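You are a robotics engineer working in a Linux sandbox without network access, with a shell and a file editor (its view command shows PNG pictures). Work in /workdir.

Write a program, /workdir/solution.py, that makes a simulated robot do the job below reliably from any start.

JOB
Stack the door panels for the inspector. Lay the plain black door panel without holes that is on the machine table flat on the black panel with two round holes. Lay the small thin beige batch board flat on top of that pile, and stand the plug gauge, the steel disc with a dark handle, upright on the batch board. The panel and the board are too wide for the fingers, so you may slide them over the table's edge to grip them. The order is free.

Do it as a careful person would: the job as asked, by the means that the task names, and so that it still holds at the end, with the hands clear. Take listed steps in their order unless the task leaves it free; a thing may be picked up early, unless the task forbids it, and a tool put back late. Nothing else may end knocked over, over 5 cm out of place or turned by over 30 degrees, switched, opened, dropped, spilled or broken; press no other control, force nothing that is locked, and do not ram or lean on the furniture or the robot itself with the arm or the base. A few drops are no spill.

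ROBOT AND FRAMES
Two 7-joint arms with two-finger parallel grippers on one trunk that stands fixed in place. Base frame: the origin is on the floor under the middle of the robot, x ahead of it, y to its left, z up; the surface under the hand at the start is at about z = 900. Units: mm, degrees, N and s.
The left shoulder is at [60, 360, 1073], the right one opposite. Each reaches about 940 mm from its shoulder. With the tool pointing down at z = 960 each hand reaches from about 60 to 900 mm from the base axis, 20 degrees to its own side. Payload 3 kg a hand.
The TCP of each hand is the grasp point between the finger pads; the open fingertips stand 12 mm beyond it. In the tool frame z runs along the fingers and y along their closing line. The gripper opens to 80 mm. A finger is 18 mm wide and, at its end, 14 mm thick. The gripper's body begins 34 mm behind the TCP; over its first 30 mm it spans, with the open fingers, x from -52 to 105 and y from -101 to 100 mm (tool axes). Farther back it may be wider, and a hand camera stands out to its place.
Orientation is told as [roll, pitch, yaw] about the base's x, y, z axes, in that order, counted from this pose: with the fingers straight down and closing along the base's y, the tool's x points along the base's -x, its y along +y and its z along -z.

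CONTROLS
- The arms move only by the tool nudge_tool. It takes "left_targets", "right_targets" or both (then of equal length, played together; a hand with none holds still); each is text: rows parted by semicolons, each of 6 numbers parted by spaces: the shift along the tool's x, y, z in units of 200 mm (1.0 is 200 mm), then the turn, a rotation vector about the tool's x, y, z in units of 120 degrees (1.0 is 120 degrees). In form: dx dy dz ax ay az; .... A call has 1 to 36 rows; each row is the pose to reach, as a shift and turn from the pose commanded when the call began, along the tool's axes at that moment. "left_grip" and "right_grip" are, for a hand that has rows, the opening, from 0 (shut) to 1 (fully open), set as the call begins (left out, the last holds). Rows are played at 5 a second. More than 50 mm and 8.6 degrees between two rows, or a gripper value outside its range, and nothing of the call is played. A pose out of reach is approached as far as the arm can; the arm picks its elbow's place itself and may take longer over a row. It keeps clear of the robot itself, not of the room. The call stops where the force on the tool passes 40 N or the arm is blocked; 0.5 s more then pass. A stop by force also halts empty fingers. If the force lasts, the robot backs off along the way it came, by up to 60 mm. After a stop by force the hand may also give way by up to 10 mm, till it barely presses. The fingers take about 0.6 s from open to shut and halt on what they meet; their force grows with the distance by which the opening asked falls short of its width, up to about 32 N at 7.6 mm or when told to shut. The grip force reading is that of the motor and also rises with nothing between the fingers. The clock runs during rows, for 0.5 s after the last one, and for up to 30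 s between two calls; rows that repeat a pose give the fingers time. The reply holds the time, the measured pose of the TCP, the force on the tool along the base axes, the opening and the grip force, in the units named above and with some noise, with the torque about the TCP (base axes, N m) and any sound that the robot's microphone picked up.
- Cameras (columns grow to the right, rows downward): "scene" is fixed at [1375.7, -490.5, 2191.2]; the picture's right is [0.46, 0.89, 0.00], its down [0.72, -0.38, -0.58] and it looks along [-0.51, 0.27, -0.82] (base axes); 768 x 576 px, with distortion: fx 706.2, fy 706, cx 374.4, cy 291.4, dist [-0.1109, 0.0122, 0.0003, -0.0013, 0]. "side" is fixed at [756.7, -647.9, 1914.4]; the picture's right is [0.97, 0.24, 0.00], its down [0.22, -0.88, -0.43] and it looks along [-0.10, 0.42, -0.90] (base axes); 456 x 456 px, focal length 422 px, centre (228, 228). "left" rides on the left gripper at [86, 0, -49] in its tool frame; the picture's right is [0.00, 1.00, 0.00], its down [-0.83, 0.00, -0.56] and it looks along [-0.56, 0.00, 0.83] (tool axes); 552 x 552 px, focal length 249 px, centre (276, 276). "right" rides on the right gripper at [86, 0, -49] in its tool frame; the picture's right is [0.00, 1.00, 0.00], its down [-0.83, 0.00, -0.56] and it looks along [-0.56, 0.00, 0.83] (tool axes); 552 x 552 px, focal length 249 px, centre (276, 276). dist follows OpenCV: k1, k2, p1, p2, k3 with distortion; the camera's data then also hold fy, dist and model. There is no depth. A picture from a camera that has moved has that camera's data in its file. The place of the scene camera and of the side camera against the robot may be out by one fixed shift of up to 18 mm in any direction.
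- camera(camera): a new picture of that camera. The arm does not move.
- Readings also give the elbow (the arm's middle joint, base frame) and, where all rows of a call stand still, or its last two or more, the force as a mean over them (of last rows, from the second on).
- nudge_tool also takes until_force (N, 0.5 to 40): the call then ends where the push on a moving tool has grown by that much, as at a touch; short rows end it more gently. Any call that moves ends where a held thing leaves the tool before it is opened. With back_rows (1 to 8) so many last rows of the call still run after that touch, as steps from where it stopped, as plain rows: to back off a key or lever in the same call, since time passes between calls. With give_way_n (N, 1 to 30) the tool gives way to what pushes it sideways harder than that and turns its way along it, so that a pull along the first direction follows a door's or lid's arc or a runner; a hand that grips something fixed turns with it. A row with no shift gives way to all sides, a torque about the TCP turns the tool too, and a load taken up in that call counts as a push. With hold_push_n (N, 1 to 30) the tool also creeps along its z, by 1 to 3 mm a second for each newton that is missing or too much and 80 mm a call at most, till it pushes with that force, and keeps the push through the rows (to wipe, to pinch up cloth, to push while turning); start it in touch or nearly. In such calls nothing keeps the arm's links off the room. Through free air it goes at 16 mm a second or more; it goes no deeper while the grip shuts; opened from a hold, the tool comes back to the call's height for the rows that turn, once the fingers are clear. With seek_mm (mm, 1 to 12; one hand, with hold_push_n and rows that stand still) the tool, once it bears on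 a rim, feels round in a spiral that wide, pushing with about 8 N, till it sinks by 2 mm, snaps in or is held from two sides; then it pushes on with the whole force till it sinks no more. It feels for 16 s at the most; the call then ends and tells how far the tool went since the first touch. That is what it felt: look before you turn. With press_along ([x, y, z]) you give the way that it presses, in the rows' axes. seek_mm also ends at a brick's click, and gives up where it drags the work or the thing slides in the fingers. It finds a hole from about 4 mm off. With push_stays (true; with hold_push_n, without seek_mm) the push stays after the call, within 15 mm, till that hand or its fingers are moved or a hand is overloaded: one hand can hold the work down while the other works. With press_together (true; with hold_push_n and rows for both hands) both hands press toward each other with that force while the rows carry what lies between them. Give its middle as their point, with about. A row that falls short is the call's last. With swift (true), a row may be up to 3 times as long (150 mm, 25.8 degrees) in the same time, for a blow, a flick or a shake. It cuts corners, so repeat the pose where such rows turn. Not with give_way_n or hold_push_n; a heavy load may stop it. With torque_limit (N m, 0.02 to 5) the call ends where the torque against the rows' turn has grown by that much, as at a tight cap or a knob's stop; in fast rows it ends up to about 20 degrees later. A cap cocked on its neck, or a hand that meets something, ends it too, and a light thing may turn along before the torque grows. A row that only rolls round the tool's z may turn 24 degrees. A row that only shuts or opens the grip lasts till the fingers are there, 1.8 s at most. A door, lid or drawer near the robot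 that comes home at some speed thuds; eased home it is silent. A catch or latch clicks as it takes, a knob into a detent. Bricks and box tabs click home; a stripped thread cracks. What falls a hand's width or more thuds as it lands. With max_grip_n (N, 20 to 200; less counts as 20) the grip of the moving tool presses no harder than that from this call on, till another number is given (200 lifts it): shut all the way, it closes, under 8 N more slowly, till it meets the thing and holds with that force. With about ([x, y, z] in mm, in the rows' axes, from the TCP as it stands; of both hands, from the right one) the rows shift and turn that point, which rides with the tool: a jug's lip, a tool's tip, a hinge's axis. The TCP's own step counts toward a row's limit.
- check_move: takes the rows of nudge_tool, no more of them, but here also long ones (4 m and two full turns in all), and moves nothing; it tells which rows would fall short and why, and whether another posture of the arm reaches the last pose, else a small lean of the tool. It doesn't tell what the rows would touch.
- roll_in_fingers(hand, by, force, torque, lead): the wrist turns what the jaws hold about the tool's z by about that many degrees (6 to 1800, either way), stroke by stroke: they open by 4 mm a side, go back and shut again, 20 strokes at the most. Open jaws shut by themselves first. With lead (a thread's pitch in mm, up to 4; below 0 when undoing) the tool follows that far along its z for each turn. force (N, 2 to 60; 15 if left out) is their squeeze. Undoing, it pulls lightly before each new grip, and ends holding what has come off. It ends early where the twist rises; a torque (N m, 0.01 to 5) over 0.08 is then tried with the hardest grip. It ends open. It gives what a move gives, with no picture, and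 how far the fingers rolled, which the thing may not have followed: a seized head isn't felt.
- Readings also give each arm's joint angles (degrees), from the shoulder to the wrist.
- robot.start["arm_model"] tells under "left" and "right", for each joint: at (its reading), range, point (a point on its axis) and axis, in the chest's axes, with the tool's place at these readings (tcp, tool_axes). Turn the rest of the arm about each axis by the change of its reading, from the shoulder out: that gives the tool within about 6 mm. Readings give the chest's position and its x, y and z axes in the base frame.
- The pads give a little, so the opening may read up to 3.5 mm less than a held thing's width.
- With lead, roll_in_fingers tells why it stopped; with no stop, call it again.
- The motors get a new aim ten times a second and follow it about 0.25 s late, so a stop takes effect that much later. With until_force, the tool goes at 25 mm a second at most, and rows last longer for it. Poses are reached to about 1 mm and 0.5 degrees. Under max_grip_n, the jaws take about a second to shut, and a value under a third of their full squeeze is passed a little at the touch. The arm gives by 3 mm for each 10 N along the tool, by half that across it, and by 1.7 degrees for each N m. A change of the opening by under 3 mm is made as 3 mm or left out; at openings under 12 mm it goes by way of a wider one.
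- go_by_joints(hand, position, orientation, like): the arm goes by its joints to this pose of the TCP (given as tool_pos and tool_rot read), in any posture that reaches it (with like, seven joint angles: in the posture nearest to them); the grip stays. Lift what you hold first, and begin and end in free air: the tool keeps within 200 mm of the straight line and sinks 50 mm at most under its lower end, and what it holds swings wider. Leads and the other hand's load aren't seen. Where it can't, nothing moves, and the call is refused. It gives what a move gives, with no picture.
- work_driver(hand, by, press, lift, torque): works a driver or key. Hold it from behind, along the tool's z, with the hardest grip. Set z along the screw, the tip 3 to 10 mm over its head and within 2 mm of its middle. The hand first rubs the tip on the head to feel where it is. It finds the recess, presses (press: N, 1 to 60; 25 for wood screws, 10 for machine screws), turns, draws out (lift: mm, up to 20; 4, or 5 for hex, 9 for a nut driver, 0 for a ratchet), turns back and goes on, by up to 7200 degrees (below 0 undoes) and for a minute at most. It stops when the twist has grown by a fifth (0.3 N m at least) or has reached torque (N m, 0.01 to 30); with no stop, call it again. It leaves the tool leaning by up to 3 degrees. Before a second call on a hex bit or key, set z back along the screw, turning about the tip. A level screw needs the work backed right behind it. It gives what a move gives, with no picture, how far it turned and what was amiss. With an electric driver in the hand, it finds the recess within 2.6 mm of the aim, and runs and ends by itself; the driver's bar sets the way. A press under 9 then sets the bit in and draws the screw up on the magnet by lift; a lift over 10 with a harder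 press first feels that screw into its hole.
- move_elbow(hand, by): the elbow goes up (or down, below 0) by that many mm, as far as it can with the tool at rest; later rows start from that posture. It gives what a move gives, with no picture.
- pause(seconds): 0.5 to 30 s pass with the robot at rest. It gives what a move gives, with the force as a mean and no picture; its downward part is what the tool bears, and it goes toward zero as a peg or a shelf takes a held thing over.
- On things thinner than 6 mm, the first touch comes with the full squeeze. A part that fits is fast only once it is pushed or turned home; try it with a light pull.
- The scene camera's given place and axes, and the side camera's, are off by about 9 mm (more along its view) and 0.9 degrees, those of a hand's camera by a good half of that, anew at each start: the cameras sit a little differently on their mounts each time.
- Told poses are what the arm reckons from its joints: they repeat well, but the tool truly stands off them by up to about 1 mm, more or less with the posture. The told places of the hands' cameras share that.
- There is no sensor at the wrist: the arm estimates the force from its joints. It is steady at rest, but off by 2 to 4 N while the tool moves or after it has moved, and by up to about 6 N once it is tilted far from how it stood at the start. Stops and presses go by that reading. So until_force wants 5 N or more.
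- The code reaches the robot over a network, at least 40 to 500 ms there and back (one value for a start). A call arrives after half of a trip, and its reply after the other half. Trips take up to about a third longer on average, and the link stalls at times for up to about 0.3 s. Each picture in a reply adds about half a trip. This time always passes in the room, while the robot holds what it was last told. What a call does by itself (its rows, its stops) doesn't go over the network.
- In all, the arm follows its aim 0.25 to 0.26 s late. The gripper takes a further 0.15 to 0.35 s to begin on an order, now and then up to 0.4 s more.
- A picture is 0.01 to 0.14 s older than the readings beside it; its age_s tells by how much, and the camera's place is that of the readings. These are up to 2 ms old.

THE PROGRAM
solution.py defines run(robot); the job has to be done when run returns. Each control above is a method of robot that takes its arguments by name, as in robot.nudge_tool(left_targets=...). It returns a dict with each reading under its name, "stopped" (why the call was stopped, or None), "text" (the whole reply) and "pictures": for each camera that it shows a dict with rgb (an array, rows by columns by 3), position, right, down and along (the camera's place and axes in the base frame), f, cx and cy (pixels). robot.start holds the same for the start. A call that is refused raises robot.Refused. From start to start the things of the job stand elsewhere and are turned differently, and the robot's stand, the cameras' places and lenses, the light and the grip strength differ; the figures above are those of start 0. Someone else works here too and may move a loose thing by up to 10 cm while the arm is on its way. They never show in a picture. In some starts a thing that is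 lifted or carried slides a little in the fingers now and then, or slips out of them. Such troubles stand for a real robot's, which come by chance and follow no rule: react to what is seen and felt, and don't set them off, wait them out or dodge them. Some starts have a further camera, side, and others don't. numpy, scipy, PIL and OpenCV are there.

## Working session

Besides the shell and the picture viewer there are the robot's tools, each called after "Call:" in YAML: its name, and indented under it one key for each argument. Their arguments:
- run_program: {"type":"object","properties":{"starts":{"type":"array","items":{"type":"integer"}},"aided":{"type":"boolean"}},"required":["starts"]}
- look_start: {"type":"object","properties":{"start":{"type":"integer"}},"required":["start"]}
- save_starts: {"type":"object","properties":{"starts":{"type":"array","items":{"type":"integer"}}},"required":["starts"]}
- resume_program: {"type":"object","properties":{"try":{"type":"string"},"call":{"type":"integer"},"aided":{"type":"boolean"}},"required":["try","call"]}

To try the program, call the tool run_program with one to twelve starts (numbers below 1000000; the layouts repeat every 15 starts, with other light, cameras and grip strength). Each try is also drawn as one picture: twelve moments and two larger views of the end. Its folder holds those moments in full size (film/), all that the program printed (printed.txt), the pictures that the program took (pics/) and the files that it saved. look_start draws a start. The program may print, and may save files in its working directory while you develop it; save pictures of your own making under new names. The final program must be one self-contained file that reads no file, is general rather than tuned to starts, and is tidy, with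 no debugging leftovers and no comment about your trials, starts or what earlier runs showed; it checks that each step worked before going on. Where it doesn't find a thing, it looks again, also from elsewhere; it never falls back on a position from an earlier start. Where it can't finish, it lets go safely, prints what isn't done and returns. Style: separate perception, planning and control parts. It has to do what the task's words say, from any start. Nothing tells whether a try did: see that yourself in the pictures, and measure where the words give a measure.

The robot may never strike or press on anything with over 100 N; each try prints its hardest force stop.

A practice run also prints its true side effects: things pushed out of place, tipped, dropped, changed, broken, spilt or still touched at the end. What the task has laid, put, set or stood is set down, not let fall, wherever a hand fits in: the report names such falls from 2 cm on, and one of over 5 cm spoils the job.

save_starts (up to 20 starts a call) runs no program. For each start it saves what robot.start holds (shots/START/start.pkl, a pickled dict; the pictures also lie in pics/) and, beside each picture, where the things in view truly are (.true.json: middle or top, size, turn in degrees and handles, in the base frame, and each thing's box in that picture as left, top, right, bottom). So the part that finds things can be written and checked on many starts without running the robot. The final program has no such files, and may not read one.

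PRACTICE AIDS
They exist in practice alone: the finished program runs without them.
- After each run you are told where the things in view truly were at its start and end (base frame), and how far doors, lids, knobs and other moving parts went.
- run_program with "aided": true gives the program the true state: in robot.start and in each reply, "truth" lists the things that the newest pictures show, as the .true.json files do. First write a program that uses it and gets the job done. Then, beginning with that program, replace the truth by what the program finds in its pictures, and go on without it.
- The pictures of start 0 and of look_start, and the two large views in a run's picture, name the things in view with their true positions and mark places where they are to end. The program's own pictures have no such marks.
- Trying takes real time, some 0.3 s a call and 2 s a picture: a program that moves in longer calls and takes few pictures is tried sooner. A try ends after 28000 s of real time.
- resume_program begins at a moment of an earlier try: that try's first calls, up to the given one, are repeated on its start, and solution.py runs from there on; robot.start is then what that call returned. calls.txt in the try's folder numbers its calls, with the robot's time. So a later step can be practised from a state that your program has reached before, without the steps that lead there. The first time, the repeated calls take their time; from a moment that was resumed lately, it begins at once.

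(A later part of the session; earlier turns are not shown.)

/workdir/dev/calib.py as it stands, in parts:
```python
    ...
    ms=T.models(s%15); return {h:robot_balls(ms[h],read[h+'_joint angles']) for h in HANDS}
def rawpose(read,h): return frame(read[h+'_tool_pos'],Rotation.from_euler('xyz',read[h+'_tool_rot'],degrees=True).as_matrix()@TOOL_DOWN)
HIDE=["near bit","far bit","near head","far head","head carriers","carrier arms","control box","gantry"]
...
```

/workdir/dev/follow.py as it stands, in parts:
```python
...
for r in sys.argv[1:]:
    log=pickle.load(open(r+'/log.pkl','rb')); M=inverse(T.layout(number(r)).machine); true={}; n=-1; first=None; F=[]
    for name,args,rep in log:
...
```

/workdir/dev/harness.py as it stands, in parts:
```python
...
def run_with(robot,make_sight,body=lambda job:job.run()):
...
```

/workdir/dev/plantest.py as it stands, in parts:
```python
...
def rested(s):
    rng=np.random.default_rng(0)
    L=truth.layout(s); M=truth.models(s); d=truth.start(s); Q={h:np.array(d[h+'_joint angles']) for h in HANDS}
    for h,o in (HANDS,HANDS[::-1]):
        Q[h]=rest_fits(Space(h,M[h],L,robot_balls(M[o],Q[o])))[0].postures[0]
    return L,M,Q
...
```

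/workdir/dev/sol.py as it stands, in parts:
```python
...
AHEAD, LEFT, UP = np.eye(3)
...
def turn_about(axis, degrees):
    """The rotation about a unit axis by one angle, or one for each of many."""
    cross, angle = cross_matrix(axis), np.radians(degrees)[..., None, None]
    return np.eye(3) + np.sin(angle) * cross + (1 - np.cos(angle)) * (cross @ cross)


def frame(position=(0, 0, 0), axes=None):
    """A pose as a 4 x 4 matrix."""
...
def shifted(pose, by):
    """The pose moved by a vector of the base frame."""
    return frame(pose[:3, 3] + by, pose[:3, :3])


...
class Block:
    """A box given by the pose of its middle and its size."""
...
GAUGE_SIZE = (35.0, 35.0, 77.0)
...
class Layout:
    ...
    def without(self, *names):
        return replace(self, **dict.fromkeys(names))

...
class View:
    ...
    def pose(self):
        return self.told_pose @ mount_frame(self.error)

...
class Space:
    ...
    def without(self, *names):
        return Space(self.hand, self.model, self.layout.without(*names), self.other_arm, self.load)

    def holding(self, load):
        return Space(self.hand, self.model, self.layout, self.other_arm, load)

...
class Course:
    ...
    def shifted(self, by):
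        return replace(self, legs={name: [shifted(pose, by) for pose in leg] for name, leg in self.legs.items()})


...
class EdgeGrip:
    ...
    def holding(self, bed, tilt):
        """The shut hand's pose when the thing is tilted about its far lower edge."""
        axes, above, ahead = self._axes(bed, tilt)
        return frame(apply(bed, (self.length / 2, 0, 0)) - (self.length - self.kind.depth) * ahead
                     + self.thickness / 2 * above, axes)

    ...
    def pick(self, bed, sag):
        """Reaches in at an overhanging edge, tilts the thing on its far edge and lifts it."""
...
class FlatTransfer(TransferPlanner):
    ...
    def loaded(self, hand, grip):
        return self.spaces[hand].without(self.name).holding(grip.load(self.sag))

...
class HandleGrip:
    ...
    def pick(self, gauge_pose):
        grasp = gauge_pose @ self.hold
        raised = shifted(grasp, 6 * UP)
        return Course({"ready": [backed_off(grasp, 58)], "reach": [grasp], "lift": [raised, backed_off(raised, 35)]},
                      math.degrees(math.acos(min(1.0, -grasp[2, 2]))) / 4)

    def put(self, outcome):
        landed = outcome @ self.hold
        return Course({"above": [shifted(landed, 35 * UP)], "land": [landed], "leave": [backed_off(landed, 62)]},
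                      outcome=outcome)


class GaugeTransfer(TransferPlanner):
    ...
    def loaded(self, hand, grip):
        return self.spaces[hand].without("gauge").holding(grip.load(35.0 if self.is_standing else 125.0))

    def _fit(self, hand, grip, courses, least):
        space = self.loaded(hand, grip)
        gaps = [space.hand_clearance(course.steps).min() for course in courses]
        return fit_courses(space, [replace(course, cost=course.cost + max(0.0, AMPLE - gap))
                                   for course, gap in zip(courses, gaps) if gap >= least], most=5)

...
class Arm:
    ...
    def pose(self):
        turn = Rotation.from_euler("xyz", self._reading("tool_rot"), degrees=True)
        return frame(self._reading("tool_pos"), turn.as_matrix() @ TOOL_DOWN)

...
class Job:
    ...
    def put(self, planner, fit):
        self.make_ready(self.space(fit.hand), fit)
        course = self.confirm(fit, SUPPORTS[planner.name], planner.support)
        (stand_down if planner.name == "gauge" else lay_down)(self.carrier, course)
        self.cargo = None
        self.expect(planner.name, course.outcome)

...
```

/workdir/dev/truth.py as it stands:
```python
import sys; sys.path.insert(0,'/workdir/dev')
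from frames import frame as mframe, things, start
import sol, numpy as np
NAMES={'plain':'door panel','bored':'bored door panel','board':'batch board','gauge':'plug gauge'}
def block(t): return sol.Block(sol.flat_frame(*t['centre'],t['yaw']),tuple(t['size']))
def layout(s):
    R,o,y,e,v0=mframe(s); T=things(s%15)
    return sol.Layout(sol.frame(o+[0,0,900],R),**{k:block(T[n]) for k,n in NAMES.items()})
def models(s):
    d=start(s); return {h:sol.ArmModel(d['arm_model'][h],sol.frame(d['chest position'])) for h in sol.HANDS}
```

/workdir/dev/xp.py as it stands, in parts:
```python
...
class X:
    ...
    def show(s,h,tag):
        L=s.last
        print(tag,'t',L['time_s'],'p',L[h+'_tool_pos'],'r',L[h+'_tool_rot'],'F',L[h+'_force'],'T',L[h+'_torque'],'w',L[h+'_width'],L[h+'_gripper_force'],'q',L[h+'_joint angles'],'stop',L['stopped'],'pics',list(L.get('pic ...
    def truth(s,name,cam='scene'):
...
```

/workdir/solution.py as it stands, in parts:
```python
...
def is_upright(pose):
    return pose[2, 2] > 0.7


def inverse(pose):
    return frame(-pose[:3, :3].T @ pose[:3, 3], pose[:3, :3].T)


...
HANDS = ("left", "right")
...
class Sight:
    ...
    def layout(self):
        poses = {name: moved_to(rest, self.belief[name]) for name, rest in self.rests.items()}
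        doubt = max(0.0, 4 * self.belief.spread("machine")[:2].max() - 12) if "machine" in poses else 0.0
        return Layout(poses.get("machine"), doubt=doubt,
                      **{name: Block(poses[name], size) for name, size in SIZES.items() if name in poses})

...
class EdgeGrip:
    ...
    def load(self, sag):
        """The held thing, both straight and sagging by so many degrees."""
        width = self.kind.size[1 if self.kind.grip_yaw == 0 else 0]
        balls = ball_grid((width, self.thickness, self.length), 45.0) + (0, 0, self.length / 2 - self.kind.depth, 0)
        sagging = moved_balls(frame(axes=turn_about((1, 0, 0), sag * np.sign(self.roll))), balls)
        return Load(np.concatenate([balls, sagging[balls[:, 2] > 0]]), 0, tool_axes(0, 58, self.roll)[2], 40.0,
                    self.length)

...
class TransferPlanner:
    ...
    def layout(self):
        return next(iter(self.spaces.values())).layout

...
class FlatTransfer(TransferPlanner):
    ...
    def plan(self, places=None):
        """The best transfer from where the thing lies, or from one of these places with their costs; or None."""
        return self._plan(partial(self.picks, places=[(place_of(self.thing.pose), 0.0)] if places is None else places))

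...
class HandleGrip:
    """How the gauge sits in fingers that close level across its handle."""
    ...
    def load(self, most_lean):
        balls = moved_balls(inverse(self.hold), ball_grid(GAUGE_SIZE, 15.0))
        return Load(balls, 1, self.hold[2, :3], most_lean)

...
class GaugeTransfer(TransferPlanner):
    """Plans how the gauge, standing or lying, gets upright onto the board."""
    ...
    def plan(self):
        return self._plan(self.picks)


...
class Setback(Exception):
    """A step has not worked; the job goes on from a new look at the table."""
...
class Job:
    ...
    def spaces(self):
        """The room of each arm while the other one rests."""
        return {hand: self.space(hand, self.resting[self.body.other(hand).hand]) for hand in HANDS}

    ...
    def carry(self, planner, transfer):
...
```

View /workdir/out/sheet.png

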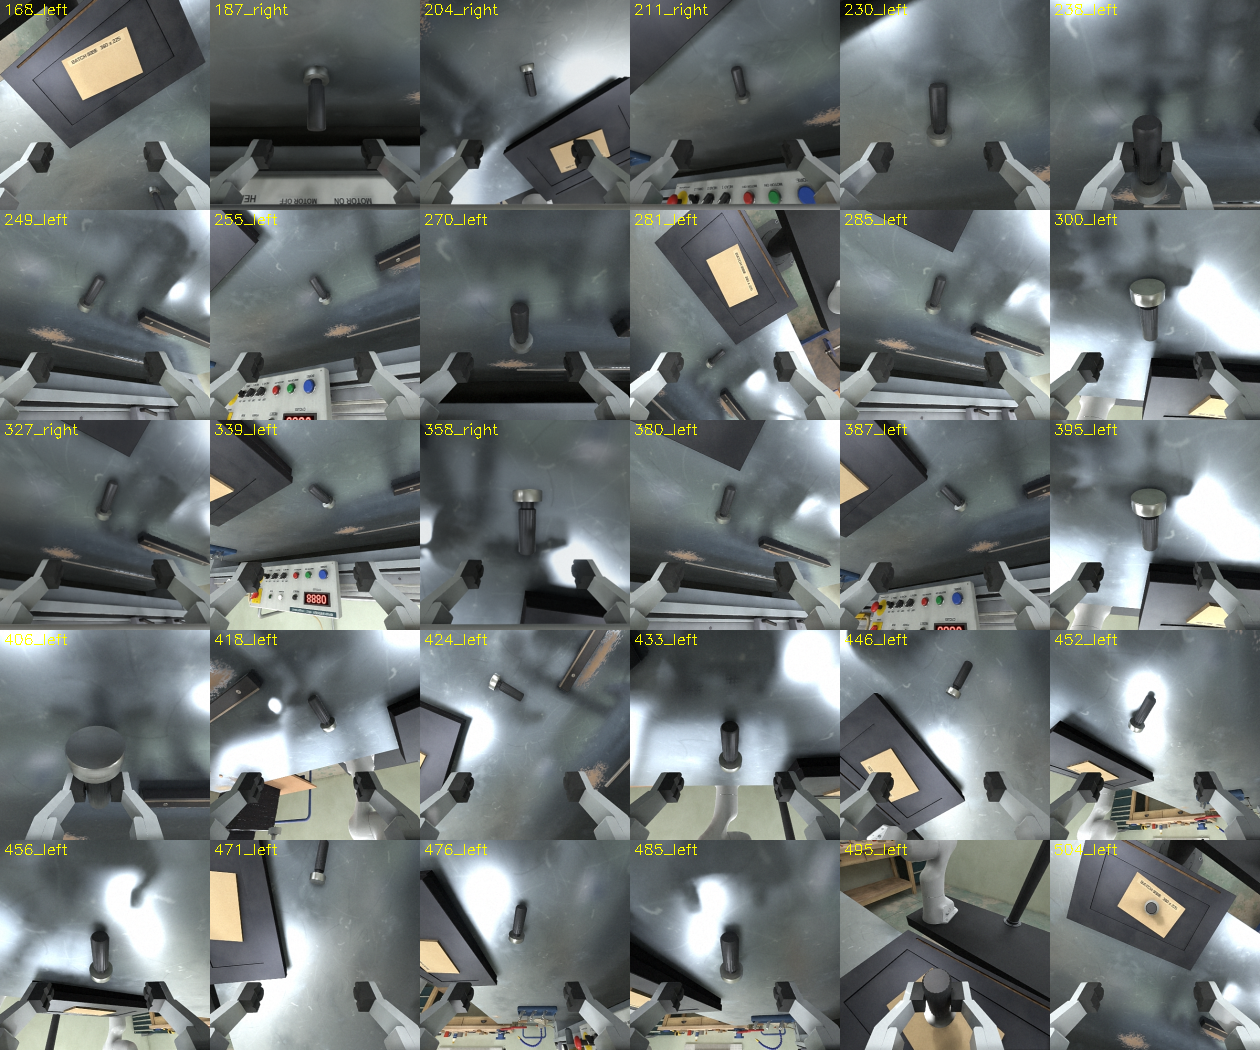

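```bash
cd /workdir; cat dev/logged.py; cp dev/logged.py solution.py; sed -n 1,197p parts/70_control.py | grep -n "def take_hold" -A22; grep -n "def is_holding" -B1 -A6 parts/70_control.py
```

```text
import sys; sys.path.insert(0,'/workdir/dev')
from harness import *
def run(robot): run_with(robot,LoggedSight)
117:    def take_hold(self, thickness):
118-        """Shuts the fingers; tells whether they hold something of about that thickness."""
119-        self.set_opening(0.0, rows=7)
120-        if thickness - 4.5 <= self.width <= thickness + 6:
121-            self.least_width = self.width / 2
122-        return self.is_holding
123-
124-    def let_go(self, *openings):
125-        self.least_width = None
126-        for opening in openings:
127-            self.set_opening(opening, rows=3)
128-
129-    def travel(self, space, way):
130-        """Follows a planned way; tells whether it has come to the end without straying from the way's postures."""
131-        pace = 1.0 if space.load is None else 0.6
132-        reached, way = way[0], self._paced(space, way, pace)
133-        while self.model.bulge(self.posture, reached) < self.MOST_BULGE:
134-            if not len(way):
135-                return True
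136-            count = self._advance(space, way, pace)
137-            if not count:
138-                break
139-            reached, way = way[count - 1], way[count:]
63-    @property
64:    def is_holding(self):
65-        return self.least_width is not None
66-
67-    def _check_hold(self):
68-        if self.is_holding and self.width < self.least_width:
69-            self.least_width = None
70-            raise Setback("the held thing has slipped out of the fingers")
```

Call:
run_program:
  starts: [612,606]
  aided: true

```text
start 612: the program ran to its end; ended at 448 s after 214 calls; force stops 2, the hardest at 47 N; side effects: none; picture: runs/040_start612/film.png
truly, at the start (base frame, mm): door panel middle [478.0, 446.0, 909.0], turned -58.0 degrees; bored door panel middle [443.0, 24.0, 909.0], turned 95.0 degrees; batch board middle [401.0, -260.0, 903.0], turned -8.0 degrees; plug gauge middle [864.0, -26.0, 938.0], turned 11.0 degrees; mains switch middle [900.0, -315.0, 1175.0], turned to 90.0 degrees (shut 0.0, open 90.0); emergency stop button middle [883.0, -320.0, 1090.0], slid to 0.0 (shut 0.0, open 12.0); drill head switch middle [899.0, -245.0, 1085.0], turned to 0.0 degrees (shut 0.0, open 90.0); second head switch middle [899.0, -185.0, 1085.0], turned to 90.0 degrees (shut 0.0, open 90.0); bore button middle [904.0, 95.0, 1085.0], slid to -0.0 (shut 0.0, open 5.0); first head switch middle [899.0, -125.0, 1085.0], turned to 90.0 degrees (shut 0.0, open 90.0); motor start button middle [904.0, 20.0, 1085.0], slid to -0.0 (shut 0.0, open 5.0); counter reset button middle [904.0, -50.0, 1175.0], slid to -0.0 (shut 0.0, open 5.0); air valve lever middle [887.0, -441.0, 1120.0], turned to 90.0 degrees (shut 0.0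, open 90.0); motor stop button middle [904.0, -50.0, 1085.0], slid to -0.0 (shut 0.0, open 5.0); second boring head middle [494.0, 509.0, 1290.0], slid to -0.0 (shut 0.0, open 192.0)
truly, at the end (base frame, mm): door panel middle [450.0, 20.0, 927.0], turned 95.0 degrees; bored door panel middle [443.0, 24.0, 909.0], turned 95.0 degrees; batch board middle [448.0, 22.0, 936.0], turned 85.0 degrees; plug gauge middle [446.0, 22.0, 977.0], turned 166.0 degrees
truly, parts that move: mains switch turns from 0 (shut) to 90 (open) degrees: 90 at the start, 90 to 90 on the way, 90 at the end; emergency stop button slides from 0 (shut) to 12 (open) mm: 0 at the start, 0 to 0 on the way, 0 at the end; drill head switch turns from 0 (shut) to 90 (open) degrees: 0 at the start, 0 to 0 on the way, 0 at the end; second head switch turns from 0 (shut) to 90 (open) degrees: 90 at the start, 90 to 90 on the way, 90 at the end; bore button slides from 0 (shut) to 5 (open) mm: -0 at the start, -0 to -0 on the way, -0 at the end; first head switch turns from 0 (shut) to 90 (open) degrees: 90 at the start, 90 to 90 on the way, 90 at the end; motor start button slides from 0 (shut) to 5 (open) mm: -0 at the start, -0 to -0 on the way, -0 at the end; counter reset button slides from 0 (shut) to 5 (open) mm: -0 at the start, -0 to -0 on the way, -0 at the end
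END calls 230 real 578 steps 13 setbacks 0 Done: the pile is stacked and the hands are clear.

start 606: the program ran to its end; ended at 494 s after 265 calls; force stops 2, the hardest at 40 N; side effects: none; picture: runs/040_start606/film.png
truly, at the start (base frame, mm): door panel middle [536.0, 515.0, 909.0], turned -154.0 degrees; bored door panel middle [601.0, -175.0, 909.0], turned 0.0 degrees; batch board middle [471.0, -496.0, 903.0], turned 25.0 degrees; plug gauge middle [771.0, 6.0, 938.0], turned 70.0 degrees
truly, at the end (base frame, mm): door panel middle [602.0, -170.0, 927.0], turned 180.0 degrees; bored door panel middle [601.0, -175.0, 909.0], turned 0.0 degrees; batch board middle [603.0, -169.0, 936.0], turned -1.0 degrees; plug gauge middle [602.0, -169.0, 977.0], turned 90.0 degrees
truly, parts that move: second cup bit turns from 0 (shut) to 360 (open) degrees: 0 at the start, 0 to 0 on the way, 0 at the end; second boring head slides from 0 (shut) to 192 (open) mm: -0 at the start, -0 to -0 on the way, -0 at the end; second depth wheel turns from 0 (shut) to 180 (open) degrees: 180 at the start, 180 to 180 on the way, 180 at the end; first boring head slides from 0 (shut) to 192 (open) mm: -0 at the start, -0 to -0 on the way, -0 at the end; first cup bit turns from 0 (shut) to 360 (open) degrees: 0 at the start, 0 to 0 on the way, 0 at the end; first depth wheel turns from 0 (shut) to 180 (open) degrees: 180 at the start, 180 to 180 on the way, 180 at the end; hinge arm turns from 0 (shut) to 100 (open) degrees: -0 at the start, -0 to -0 on the way, -0 at the end; hinge arm turns from 0 (shut) to 100 (open) degrees: -0 at the start, -0 to -0 on the way, -0 at the end
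END calls 283 real 615 steps 16 setbacks 1 Done: the pile is stacked and the hands are clear.
```

```bash
cd /workdir && cp out/final_v2.py solution.py && echo restored; for s in 612 606; do echo "== $s"; grep -E "strength|transfer|^held|^lifted|Setback|fetch_gauge|Done|Not done|thud|heard" runs/040_start$s/notes.txt | cut -c1-150; done
```

```text
restored
== 612
strength [31.5, 31.6]
  transfer left {'roll': -90, 'tilt': 50, 'overturn': 0} 29 34 0.0
held 17.8 41.4 [-1.5, 0.8, -1.6]
lifted 17.8 41.1 [-1.8, 0.1, -11.8]
  transfer left {'roll': 90, 'tilt': 50, 'overturn': 0} 23 39 4.4
held 5.9 40.7 [-2.0, 3.1, -3.1]
lifted 5.9 41.0 [-1.0, 1.5, -1.7]
STEP fetch_gauge  370.9
  transfer right {'pitch': 56, 'roll': 0, 'short': 0.0, 'below_top': 22.0} 31 46 0.0
held 21.0 40.7 [-2.5, -0.8, 1.0]
lifted 19.9 40.9 [-2.0, -1.7, 0.8]
Done: the pile is stacked and the hands are clear.
== 606
strength [19.9, 17.5]
  transfer right {'roll': 90, 'tilt': 50, 'overturn': 0} 29 40 0.0
held 18.0 26.0 [-0.5, -0.9, 0.2]
lifted 18.0 25.8 [0.9, 1.4, -10.2]
Setback: the batch board is not where it was taken to be.
  transfer right {'roll': 90, 'tilt': 40, 'overturn': 0} 33 27 5.0
held 6.1 26.4 [-1.2, 0.8, 0.9]
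lifted 6.1 26.3 [0.4, 2.3, -1.8]
STEP fetch_gauge  404.0
  transfer left {'pitch': 68, 'roll': 180, 'short': 0.0, 'below_top': 22.0} 45 48 0.0
held 21.1 26.0 [-0.8, -1.5, 1.9]
lifted 21.1 26.2 [0.3, 0.3, 0.5]
Done: the pile is stacked and the hands are clear.
```

```bash
cd /workdir && cat > dev/tipper.py <<'EOF'
"""Lays the gauge down and stands it up on the board again and again (aided, logged)."""
import sys; sys.path.insert(0,'/workdir/dev')
from harness import *
class Tipper(GaugeShift):
    def __init__(s,*a): super().__init__(*a); s.grips=[HandleGrip(p,180,0) for p in (20,12)]
    def picks(s,hand,grip): return GaugeTransfer.picks(s,hand,grip)
def body(job):
    left=[4]
    def tip():
        left[0]-=1; planner=Tipper(job.spaces(),job.random,job.whim); tr=planner.plan()
        if not tr: raise Setback('no tipping')
        job.carry(planner,tr)
    real=job.next_step
    def step():
        s=real()
        if s is None or job.cargo or getattr(s,'func',s).__name__ in ('prepare','look_for'): return s
        if not is_upright(job.layout.gauge.pose): return job.fetch_gauge
        return tip if left[0] else None
    job.next_step=step; job.MOST_STEPS=40; job.run()
def run(robot): run_with(robot,LoggedSight,body)
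EOF
cat > dev/ingrip.py <<'EOF'
"""How the gauge sits in the fingers, per hold: ingrip.py run..."""
import sys,pickle; sys.path.insert(0,'/workdir/dev')
from calib import *
for r in sys.argv[1:]:
    print('==',r); log=[e for e in pickle.load(open(r+'/log.pkl','rb')) if e[0]!='expect']; seq=[]; last=None
    for i,(name,a,rep) in enumerate(log):
        if rep is None or name=='camera': continue
        g=[t for t in rep.get('truth',[]) if t['name']=='plug gauge']
        h=[h for h in HANDS if 12<rep[h+'_width']<30 and rep[h+'_gripper_force']>10 and g and np.linalg.norm(np.subtract(g[0]['centre'],rep[h+'_tool_pos']))<60]
        if h:
            P=inverse(rawpose(rep,h[0]))@T.block(g[0]).pose; last=h[0]
            seq.append('%d:w%.1f (%.0f,%.0f,%.0f) a%.0f h%.0f'%(i,rep[last+'_width'],*P[:3,3],np.degrees(np.arctan2(P[2,2],P[0,2])),g[0]['centre'][2]-900))
            if len(seq)==1: seq[0]='tilt %s F%.0f '%(g[0]['tilt'],rep[last+'_gripper_force'])+seq[0]
        elif seq:
            print(' ',' | '.join(seq[:2]+seq[2:][-2:]),'-> w%.0f'%rep[last+'_width'],'SLIP' if rep[last+'_width']<10 else ''); seq=[]
EOF
cp dev/tipper.py solution.py
```

```text
(no output)
```

Call:
run_program:
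  starts: [612,22,609]
  aided: true

```text
start 612: the program ran to its end; ended at 95 s after 51 calls; force stops 0; side effects: none; picture: runs/041_start612/film.png
truly, at the start (base frame, mm): door panel middle [478.0, 446.0, 909.0], turned -58.0 degrees; bored door panel middle [443.0, 24.0, 909.0], turned 95.0 degrees; batch board middle [401.0, -260.0, 903.0], turned -8.0 degrees; plug gauge middle [864.0, -26.0, 938.0], turned 11.0 degrees; mains switch middle [900.0, -315.0, 1175.0], turned to 90.0 degrees (shut 0.0, open 90.0); emergency stop button middle [883.0, -320.0, 1090.0], slid to 0.0 (shut 0.0, open 12.0); drill head switch middle [899.0, -245.0, 1085.0], turned to 0.0 degrees (shut 0.0, open 90.0); second head switch middle [899.0, -185.0, 1085.0], turned to 90.0 degrees (shut 0.0, open 90.0); bore button middle [904.0, 95.0, 1085.0], slid to -0.0 (shut 0.0, open 5.0); first head switch middle [899.0, -125.0, 1085.0], turned to 90.0 degrees (shut 0.0, open 90.0); motor start button middle [904.0, 20.0, 1085.0], slid to -0.0 (shut 0.0, open 5.0); counter reset button middle [904.0, -50.0, 1175.0], slid to -0.0 (shut 0.0, open 5.0); air valve lever middle [887.0, -441.0, 1120.0], turned to 90.0 degrees (shut 0.0, open 90.0); motor stop button middle [904.0, -50.0, 1085.0], slid to -0.0 (shut 0.0, open 5.0); second boring head middle [494.0, 509.0, 1290.0], slid to -0.0 (shut 0.0, open 192.0)
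truly, at the end (base frame, mm): door panel middle [478.0, 446.0, 909.0], turned -58.0 degrees; bored door panel middle [443.0, 24.0, 909.0], turned 95.0 degrees; batch board middle [401.0, -260.0, 903.0], turned -8.0 degrees; plug gauge middle [864.0, -26.0, 938.0], turned 11.0 degrees
truly, parts that move: mains switch turns from 0 (shut) to 90 (open) degrees: 90 at the start, 90 to 90 on the way, 90 at the end; emergency stop button slides from 0 (shut) to 12 (open) mm: 0 at the start, 0 to 0 on the way, 0 at the end; drill head switch turns from 0 (shut) to 90 (open) degrees: 0 at the start, 0 to 0 on the way, 0 at the end; second head switch turns from 0 (shut) to 90 (open) degrees: 90 at the start, 90 to 90 on the way, 90 at the end; bore button slides from 0 (shut) to 5 (open) mm: -0 at the start, -0 to -0 on the way, -0 at the end; first head switch turns from 0 (shut) to 90 (open) degrees: 90 at the start, 90 to 90 on the way, 90 at the end; motor start button slides from 0 (shut) to 5 (open) mm: -0 at the start, -0 to -0 on the way, -0 at the end; counter reset button slides from 0 (shut) to 5 (open) mm: -0 at the start, -0 to -0 on the way, -0 at the end
END calls 52 real 127 steps 8 setbacks 4 Not done: the plain panel is not seen on the bored panel; the batch board is not seen on the plain panel; the plug gauge is not seen on the batch board.

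start 22: the program ran to its end; ended at 74 s after 45 calls; force stops 0; side effects: none; picture: runs/041_start22/film.png
truly, at the start (base frame, mm): door panel middle [827.0, -116.0, 909.0], turned -166.0 degrees; bored door panel middle [465.0, -590.0, 909.0], turned -141.0 degrees; batch board middle [188.0, -706.0, 903.0], turned 155.0 degrees; plug gauge middle [665.0, -417.0, 938.0], turned -20.0 degrees
truly, at the end (base frame, mm): door panel middle [827.0, -116.0, 909.0], turned -166.0 degrees; bored door panel middle [465.0, -590.0, 909.0], turned -141.0 degrees; batch board middle [188.0, -706.0, 903.0], turned 155.0 degrees; plug gauge middle [665.0, -417.0, 938.0], turned -20.0 degrees
truly, parts that move: counter reset button slides from 0 (shut) to 5 (open) mm: -0 at the start, -0 to -0 on the way, -0 at the end; motor start button slides from 0 (shut) to 5 (open) mm: -0 at the start, -0 to -0 on the way, -0 at the end; bore button slides from 0 (shut) to 5 (open) mm: -0 at the start, -0 to -0 on the way, -0 at the end; motor stop button slides from 0 (shut) to 5 (open) mm: -0 at the start, -0 to -0 on the way, -0 at the end; first head switch turns from 0 (shut) to 90 (open) degrees: 90 at the start, 90 to 90 on the way, 90 at the end; second head switch turns from 0 (shut) to 90 (open) degrees: 90 at the start, 90 to 90 on the way, 90 at the end; second cup bit turns from 0 (shut) to 360 (open) degrees: 0 at the start, 0 to 0 on the way, 0 at the end; second boring head slides from 0 (shut) to 192 (open) mm: -0 at the start, -0 to -0 on the way, -0 at the end
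END calls 46 real 104 steps 8 setbacks 4 Not done: the plain panel is not seen on the bored panel; the batch board is not seen on the plain panel; the plug gauge is not seen on the batch board.

start 609: the program ran to its end; ended at 80 s after 46 calls; force stops 0; side effects: none; picture: runs/041_start609/film.png
truly, at the start (base frame, mm): door panel middle [569.0, 236.0, 909.0], turned -115.0 degrees; bored door panel middle [579.0, -190.0, 909.0], turned -96.0 degrees; batch board middle [522.0, -554.0, 903.0], turned 40.0 degrees; plug gauge middle [820.0, -275.0, 938.0], turned -150.0 degrees; second cup bit middle [596.0, 309.0, 1102.0], turned to 0.0 degrees (shut 0.0, open 360.0); second boring head middle [594.0, 309.0, 1290.0], slid to -0.0 (shut 0.0, open 192.0); second depth wheel middle [550.0, 309.0, 1398.0], turned to 180.0 degrees (shut 0.0, open 180.0)
truly, at the end (base frame, mm): door panel middle [569.0, 236.0, 909.0], turned -115.0 degrees; bored door panel middle [579.0, -190.0, 909.0], turned -96.0 degrees; batch board middle [522.0, -554.0, 903.0], turned 40.0 degrees; plug gauge middle [820.0, -275.0, 938.0], turned -150.0 degrees
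truly, parts that move: second cup bit turns from 0 (shut) to 360 (open) degrees: 0 at the start, 0 to 0 on the way, 0 at the end; second boring head slides from 0 (shut) to 192 (open) mm: -0 at the start, -0 to -0 on the way, -0 at the end; second depth wheel turns from 0 (shut) to 180 (open) degrees: 180 at the start, 180 to 180 on the way, 180 at the end; hinge arm turns from 0 (shut) to 100 (open) degrees: -0 at the start, -0 to -0 on the way, -0 at the end; hinge arm turns from 0 (shut) to 100 (open) degrees: -0 at the start, -0 to -0 on the way, -0 at the end; hinge arm turns from 0 (shut) to 100 (open) degrees: -0 at the start, -0 to -0 on the way, -0 at the end; air valve lever turns from 0 (shut) to 90 (open) degrees: 90 at the start, 90 to 90 on the way, 90 at the end; emergency stop button slides from 0 (shut) to 12 (open) mm: 0 at the start, 0 to 0 on the way, 0 at the end
END calls 47 real 112 steps 7 setbacks 4 Not done: the plain panel is not seen on the bored panel; the batch board is not seen on the plain panel; the plug gauge is not seen on the batch board.
```

```bash
cd /workdir && cp out/final_v2.py solution.py && echo restored; export OMP_NUM_THREADS=1; python3 dev/ingrip.py runs/041_start612 runs/041_start22 runs/041_start609 2>&1 | cut -c1-220; grep -hE "Setback" runs/041_*/notes.txt | sort | uniq -c
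```

```text
restored
== runs/041_start612
== runs/041_start22
== runs/041_start609
     12 Setback: no tipping.
```

```bash
cd /workdir/dev && export OMP_NUM_THREADS=1 OPENBLAS_NUM_THREADS=1; sed -i 's/HandleGrip(p,180,0) for p in (20,12)/HandleGrip(p,180,6) for p in (36,28,20)/' tipper.py; cat > /tmp/tt.py <<'EOF'
import sys; sys.path.insert(0,'/workdir/dev')
from plantest import *
from tipper import Tipper
for s in map(int,sys.argv[1:]):
    L,M,Q=rested(s); rng=np.random.default_rng(0); out=[]
    for k in range(2):
        p=Tipper(spaces(L,M,Q),rng,lambda:0); tr=p.plan()
        out.append('tip %s handy %d'%(tr and (tr.pick.hand[0],tr.grip.pitch),len(p._handy_poses)))
        if not tr: break
        L=replace(L,gauge=Block(tr.put.course.outcome,GAUGE_SIZE)); tr=GaugeTransfer(spaces(L,M,Q),rng,lambda:0).plan()
        out.append('stand %s'%(tr and (tr.pick.hand[0],tr.grip.pitch),))
        if not tr: break
        L=replace(L,gauge=Block(tr.put.course.outcome,GAUGE_SIZE))
    print(s,out,flush=True)
EOF
(timeout 550 python3 /tmp/tt.py 12 9 4 5 > /tmp/p1.txt 2>&1 & timeout 550 python3 /tmp/tt.py 7 11 8 10 > /tmp/p2.txt 2>&1; wait); cat /tmp/p1.txt /tmp/p2.txt; grep -H strength ../runs/0[34]*/notes.txt | sed 's/..\/runs\///;s/\/notes.txt:strength//' | awk -F'[][,]' '$2>26' | tr '\n' ' '
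```

```text
12 ['tip None handy 40']
9 ['tip None handy 38']
4 ['tip None handy 31']
5 ['tip None handy 0']
7 ['tip None handy 0']
11 ['tip None handy 20']
8 ['tip None handy 40']
10 ['tip None handy 39']
032_start204 [26.4, 31.8] 032_start206 [28.5, 26.7] 032_start210 [26.1, 26.5] 032_start211 [27.5, 29.6] 033_start211 [29.0, 26.1] 033_start302 [29.9, 32.5] 033_start303 [32.0, 33.1] 033_start304 [27.0, 24.4] 033_start307 [29.6, 32.1] 033_start308 [30.9, 29.9] 033_start312 [34.0, 33.6] 033_start314 [34.9, 21.6] 034_start211 [27.4, 29.2] 034_start321 [30.1, 30.2] 034_start327 [26.5, 25.8] 036_start513 [31.5, 33.6] 036_start516 [34.5, 34.0] 038_start518 [33.8, 34.2] 038_start521 [31.8, 31.8] 040_start612 [31.5, 31.6] 041_start609 [29.2, 30.5] 041_start612 [31.5, 31.6] 
```

```bash
cd /workdir/dev && export OMP_NUM_THREADS=1 OPENBLAS_NUM_THREADS=1; python3 - <<'EOF'
s=open('tipper.py').read()
s=s.replace("s.grips=[HandleGrip(p,180,6) for p in (36,28,20)]","s.grips=[HandleGrip(45,180),HandleGrip(56,0),HandleGrip(68,180)]")
s=s.replace("def body(job):","""    def loaded(s,hand,grip): return s.spaces[hand].without('gauge').holding(grip.load(70.0))
    def puts(s,hand,grip):
        slant=lambda pose: shifted(pose@frame(axes=turn_about(LEFT,-50)),26*UP)
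        return s._fit(hand,grip,[replace(grip.put(slant(pose)),outcome=pose) for pose in s._handy_poses],0)
def body(job):""")
open('tipper.py','w').write(s)
EOF
(timeout 550 python3 /tmp/tt.py 12 9 > /tmp/p1.txt 2>&1 & timeout 550 python3 /tmp/tt.py 8 6 4 > /tmp/p2.txt 2>&1; wait); cat /tmp/p1.txt /tmp/p2.txt
```

```text
12 ["tip ('r', 56) handy 40", "stand ('r', 12)", "tip ('l', 68) handy 40", "stand ('r', 12)"]
9 ["tip ('r', 68) handy 38", "stand ('r', 12)", "tip ('r', 68) handy 36", "stand ('r', 12)"]
8 ["tip ('r', 68) handy 40", "stand ('r', 12)", "tip ('r', 68) handy 40", "stand ('r', 12)"]
6 ["tip ('l', 68) handy 37", "stand ('r', 12)", "tip ('r', 68) handy 25", "stand ('r', 12)"]
4 ["tip ('r', 56) handy 31", "stand ('r', 12)", "tip ('r', 68) handy 38", "stand ('r', 12)"]
```

```bash
cd /workdir; cp dev/tipper.py solution.py
```

```text
(no output)
```

Call:
run_program:
  starts: [612,609,606]
  aided: true

```text
start 612: the program ran to its end; ended at 762 s after 453 calls; force stops 0; side effects: none; picture: runs/042_start612/film.png
truly, at the start (base frame, mm): door panel middle [478.0, 446.0, 909.0], turned -58.0 degrees; bored door panel middle [443.0, 24.0, 909.0], turned 95.0 degrees; batch board middle [401.0, -260.0, 903.0], turned -8.0 degrees; plug gauge middle [864.0, -26.0, 938.0], turned 11.0 degrees; mains switch middle [900.0, -315.0, 1175.0], turned to 90.0 degrees (shut 0.0, open 90.0); emergency stop button middle [883.0, -320.0, 1090.0], slid to 0.0 (shut 0.0, open 12.0); drill head switch middle [899.0, -245.0, 1085.0], turned to 0.0 degrees (shut 0.0, open 90.0); second head switch middle [899.0, -185.0, 1085.0], turned to 90.0 degrees (shut 0.0, open 90.0); bore button middle [904.0, 95.0, 1085.0], slid to -0.0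 (shut 0.0, open 5.0); first head switch middle [899.0, -125.0, 1085.0], turned to 90.0 degrees (shut 0.0, open 90.0); motor start button middle [904.0, 20.0, 1085.0], slid to -0.0 (shut 0.0, open 5.0); counter reset button middle [904.0, -50.0, 1175.0], slid to -0.0 (shut 0.0, open 5.0); air valve lever middle [887.0, -441.0, 1120.0], turned to 90.0 degrees (shut 0.0, open 90.0); motor stop button middle [904.0, -50.0, 1085.0], slid to -0.0 (shut 0.0, open 5.0); second boring head middle [494.0, 509.0, 1290.0], slid to -0.0 (shut 0.0, open 192.0)
truly, at the end (base frame, mm): door panel middle [478.0, 446.0, 909.0], turned -58.0 degrees; bored door panel middle [443.0, 24.0, 909.0], turned 95.0 degrees; batch board middle [401.0, -260.0, 903.0], turned -8.0 degrees; plug gauge middle [402.0, -268.0, 944.0], turned -26.0 degrees; first depth wheel middle [449.0, 753.0, 1398.0], turned to 180.0 degrees (shut 0.0, open 180.0)
truly, parts that move: mains switch turns from 0 (shut) to 90 (open) degrees: 90 at the start, 90 to 90 on the way, 90 at the end; emergency stop button slides from 0 (shut) to 12 (open) mm: 0 at the start, 0 to 0 on the way, 0 at the end; drill head switch turns from 0 (shut) to 90 (open) degrees: 0 at the start, 0 to 0 on the way, 0 at the end; second head switch turns from 0 (shut) to 90 (open) degrees: 90 at the start, 90 to 90 on the way, 90 at the end; bore button slides from 0 (shut) to 5 (open) mm: -0 at the start, -0 to -0 on the way, -0 at the end; first head switch turns from 0 (shut) to 90 (open) degrees: 90 at the start, 90 to 90 on the way, 90 at the end; motor start button slides from 0 (shut) to 5 (open) mm: -0 at the start, -0 to -0 on the way, -0 at the end; counter reset button slides from 0 (shut) to 5 (open) mm: -0 at the start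, -0 to -0 on the way, -0 at the end
END calls 486 real 891 steps 36 setbacks 7 Not done: the plain panel is not seen on the bored panel; the batch board is not seen on the plain panel.

start 609: the program ran to its end; ended at 434 s after 301 calls; force stops 0; side effects: none; picture: runs/042_start609/film.png
truly, at the start (base frame, mm): door panel middle [569.0, 236.0, 909.0], turned -115.0 degrees; bored door panel middle [579.0, -190.0, 909.0], turned -96.0 degrees; batch board middle [522.0, -554.0, 903.0], turned 40.0 degrees; plug gauge middle [820.0, -275.0, 938.0], turned -150.0 degrees; second cup bit middle [596.0, 309.0, 1102.0], turned to 0.0 degrees (shut 0.0, open 360.0); second boring head middle [594.0, 309.0, 1290.0], slid to -0.0 (shut 0.0, open 192.0); second depth wheel middle [550.0, 309.0, 1398.0], turned to 180.0 degrees (shut 0.0, open 180.0)
truly, at the end (base frame, mm): door panel middle [569.0, 236.0, 909.0], turned -115.0 degrees; bored door panel middle [579.0, -190.0, 909.0], turned -96.0 degrees; batch board middle [522.0, -554.0, 903.0], turned 40.0 degrees; plug gauge middle [523.0, -555.0, 944.0], turned -105.0 degrees
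truly, parts that move: second cup bit turns from 0 (shut) to 360 (open) degrees: 0 at the start, 0 to 0 on the way, 0 at the end; second boring head slides from 0 (shut) to 192 (open) mm: -0 at the start, -0 to -0 on the way, -0 at the end; second depth wheel turns from 0 (shut) to 180 (open) degrees: 180 at the start, 180 to 180 on the way, 180 at the end; hinge arm turns from 0 (shut) to 100 (open) degrees: -0 at the start, -0 to -0 on the way, -0 at the end; hinge arm turns from 0 (shut) to 100 (open) degrees: -0 at the start, -0 to -0 on the way, -0 at the end; hinge arm turns from 0 (shut) to 100 (open) degrees: -0 at the start, -0 to -0 on the way, -0 at the end; hinge arm turns from 0 (shut) to 100 (open) degrees: -0 at the start, -0 to -0 on the way, -0 at the end; air valve lever turns from 0 (shut) to 90 (open) degrees: 90 at the start, 90 to 90 on the way, 90 at the end
END calls 326 real 570 steps 24 setbacks 0 Not done: the plain panel is not seen on the bored panel; the batch board is not seen on the plain panel.

start 606: the program ran to its end; ended at 785 s after 464 calls; force stops 0; side effects: none; picture: runs/042_start606/film.png
truly, at the start (base frame, mm): door panel middle [536.0, 515.0, 909.0], turned -154.0 degrees; bored door panel middle [601.0, -175.0, 909.0], turned 0.0 degrees; batch board middle [471.0, -496.0, 903.0], turned 25.0 degrees; plug gauge middle [771.0, 6.0, 938.0], turned 70.0 degrees
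truly, at the end (base frame, mm): door panel middle [536.0, 515.0, 909.0], turned -154.0 degrees; bored door panel middle [601.0, -175.0, 909.0], turned 0.0 degrees; batch board middle [471.0, -496.0, 903.0], turned 25.0 degrees; plug gauge middle [496.0, -496.0, 944.0], turned 10.0 degrees
truly, parts that move: second cup bit turns from 0 (shut) to 360 (open) degrees: 0 at the start, 0 to 0 on the way, 0 at the end; second boring head slides from 0 (shut) to 192 (open) mm: -0 at the start, -0 to -0 on the way, -0 at the end; second depth wheel turns from 0 (shut) to 180 (open) degrees: 180 at the start, 180 to 180 on the way, 180 at the end; first boring head slides from 0 (shut) to 192 (open) mm: -0 at the start, -0 to -0 on the way, -0 at the end; first cup bit turns from 0 (shut) to 360 (open) degrees: 0 at the start, 0 to 0 on the way, 0 at the end; first depth wheel turns from 0 (shut) to 180 (open) degrees: 180 at the start, 180 to 180 on the way, 180 at the end; hinge arm turns from 0 (shut) to 100 (open) degrees: -0 at the start, -0 to -0 on the way, -0 at the end; hinge arm turns from 0 (shut) to 100 (open) degrees: -0 at the start, -0 to -0 on the way, -0 at the end
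END calls 496 real 892 steps 34 setbacks 4 Not done: the plain panel is not seen on the bored panel; the batch board is not seen on the plain panel.
```

```bash
cd /workdir && cp out/final_v2.py solution.py && echo restored; export OMP_NUM_THREADS=1; python3 dev/ingrip.py runs/042_start612 runs/042_start609 runs/042_start606 2>&1 | grep -vE "tilt [0-2]\b" | cut -c1-200; grep -hE "Setback" runs/042_*/notes.txt | sort | uniq -c
```

```text
restored
== runs/042_start612
  tilt 96 F41 96:w19.9 (-16,0,10) a-108 h14 | 97:w19.9 (-16,-0,9) a-108 h54 | 98:w19.9 (-16,0,9) a-81 h99 -> w0 SLIP
  tilt 96 F40 119:w20.3 (-16,-0,9) a-108 h14 | 120:w20.3 (-16,1,9) a-108 h54 | 121:w20.3 (-16,0,11) a-90 h67 -> w0 SLIP
  tilt 96 F41 142:w20.3 (-16,0,9) a-108 h14 | 143:w20.3 (-16,0,9) a-108 h54 | 148:w20.3 (-16,0,9) a-34 h122 | 149:w20.3 (-15,-0,9) a-32 h123 -> w0 SLIP
  tilt 96 F41 191:w20.3 (-18,0,10) a-108 h14 | 192:w20.3 (-18,1,9) a-108 h54 -> w0 SLIP
  tilt 96 F41 214:w20.3 (-16,-0,10) a-108 h14 | 215:w20.3 (-16,0,10) a-108 h53 | 222:w20.3 (-19,-0,12) a-12 h55 | 223:w20.3 (-19,-0,12) a-12 h46 -> w28 
  tilt 96 F41 271:w20.3 (-15,1,9) a-108 h14 | 272:w20.3 (-16,0,9) a-108 h54 | 280:w20.3 (-15,-0,9) a-12 h59 | 281:w20.3 (-14,-0,9) a-12 h45 -> w28 
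  tilt 96 F41 362:w20.3 (-16,1,10) a-108 h14 -> w0 SLIP
  tilt 96 F41 408:w19.9 (-16,0,10) a-108 h14 | 409:w19.9 (-15,-0,9) a-108 h54 | 414:w20.3 (-17,0,10) a-12 h58 | 415:w20.3 (-16,-0,10) a-12 h45 -> w28 
== runs/042_start609
  tilt 96 F41 80:w20.1 (-17,-0,9) a-108 h14 | 81:w20.1 (-17,0,9) a-108 h54 | 88:w20.1 (-16,-0,8) a-12 h59 | 89:w20.1 (-16,-1,8) a-12 h45 -> w28 
  tilt 96 F41 141:w19.9 (-17,-0,8) a-108 h15 | 142:w19.9 (-17,-1,9) a-108 h54 | 149:w19.9 (-16,-1,9) a-12 h58 | 150:w19.9 (-15,-1,9) a-12 h45 -> w28 
  tilt 96 F41 198:w20.1 (-17,0,9) a-108 h14 | 199:w20.1 (-16,0,8) a-108 h55 | 210:w20.1 (-16,-1,8) a-12 h59 | 211:w20.1 (-15,-1,8) a-12 h45 -> w28 
  tilt 96 F41 273:w20.1 (-12,-0,8) a-108 h14 | 274:w20.1 (-12,-1,8) a-108 h53 | 282:w20.1 (-11,-1,7) a-12 h64 | 283:w20.1 (-11,-1,7) a-12 h45 -> w28 
== runs/042_start606
  tilt 96 F26 82:w20.4 (-22,0,8) a-100 h14 | 83:w20.4 (-23,1,7) a-100 h55 | 84:w20.4 (-23,-0,7) a-101 h61 -> w0 SLIP
  tilt 96 F26 131:w20.4 (6,-0,6) a-90 h14 | 132:w20.4 (6,0,5) a-90 h56 | 137:w20.4 (6,-0,5) a-90 h28 | 138:w20.4 (6,-0,6) a-90 h14 -> w29 
  tilt 96 F26 188:w20.4 (-14,0,9) a-108 h14 -> w0 SLIP
  tilt 96 F26 230:w20.4 (-15,0,9) a-108 h14 | 231:w20.4 (-16,0,9) a-108 h54 | 232:w20.4 (-15,-0,9) a-109 h61 -> w0 SLIP
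  tilt 96 F26 272:w20.4 (-16,0,9) a-108 h14 | 273:w20.4 (-16,0,9) a-108 h54 | 287:w20.4 (-15,0,11) a-12 h59 | 288:w20.4 (-15,0,13) a-12 h45 -> w28 
  tilt 96 F26 342:w20.4 (-25,-0,8) a-100 h14 | 343:w20.4 (-25,-0,7) a-100 h55 | 354:w20.4 (-25,0,8) a-4 h57 | 355:w20.4 (-24,-0,7) a-4 h45 -> w29 
  tilt 96 F26 411:w20.4 (-17,-0,9) a-108 h14 | 412:w20.4 (-17,-0,9) a-108 h54 | 419:w20.4 (-17,-0,11) a-12 h57 | 420:w20.4 (-17,-0,10) a-12 h45 -> w29 
     11 Setback: the held thing has slipped out of the fingers.
```

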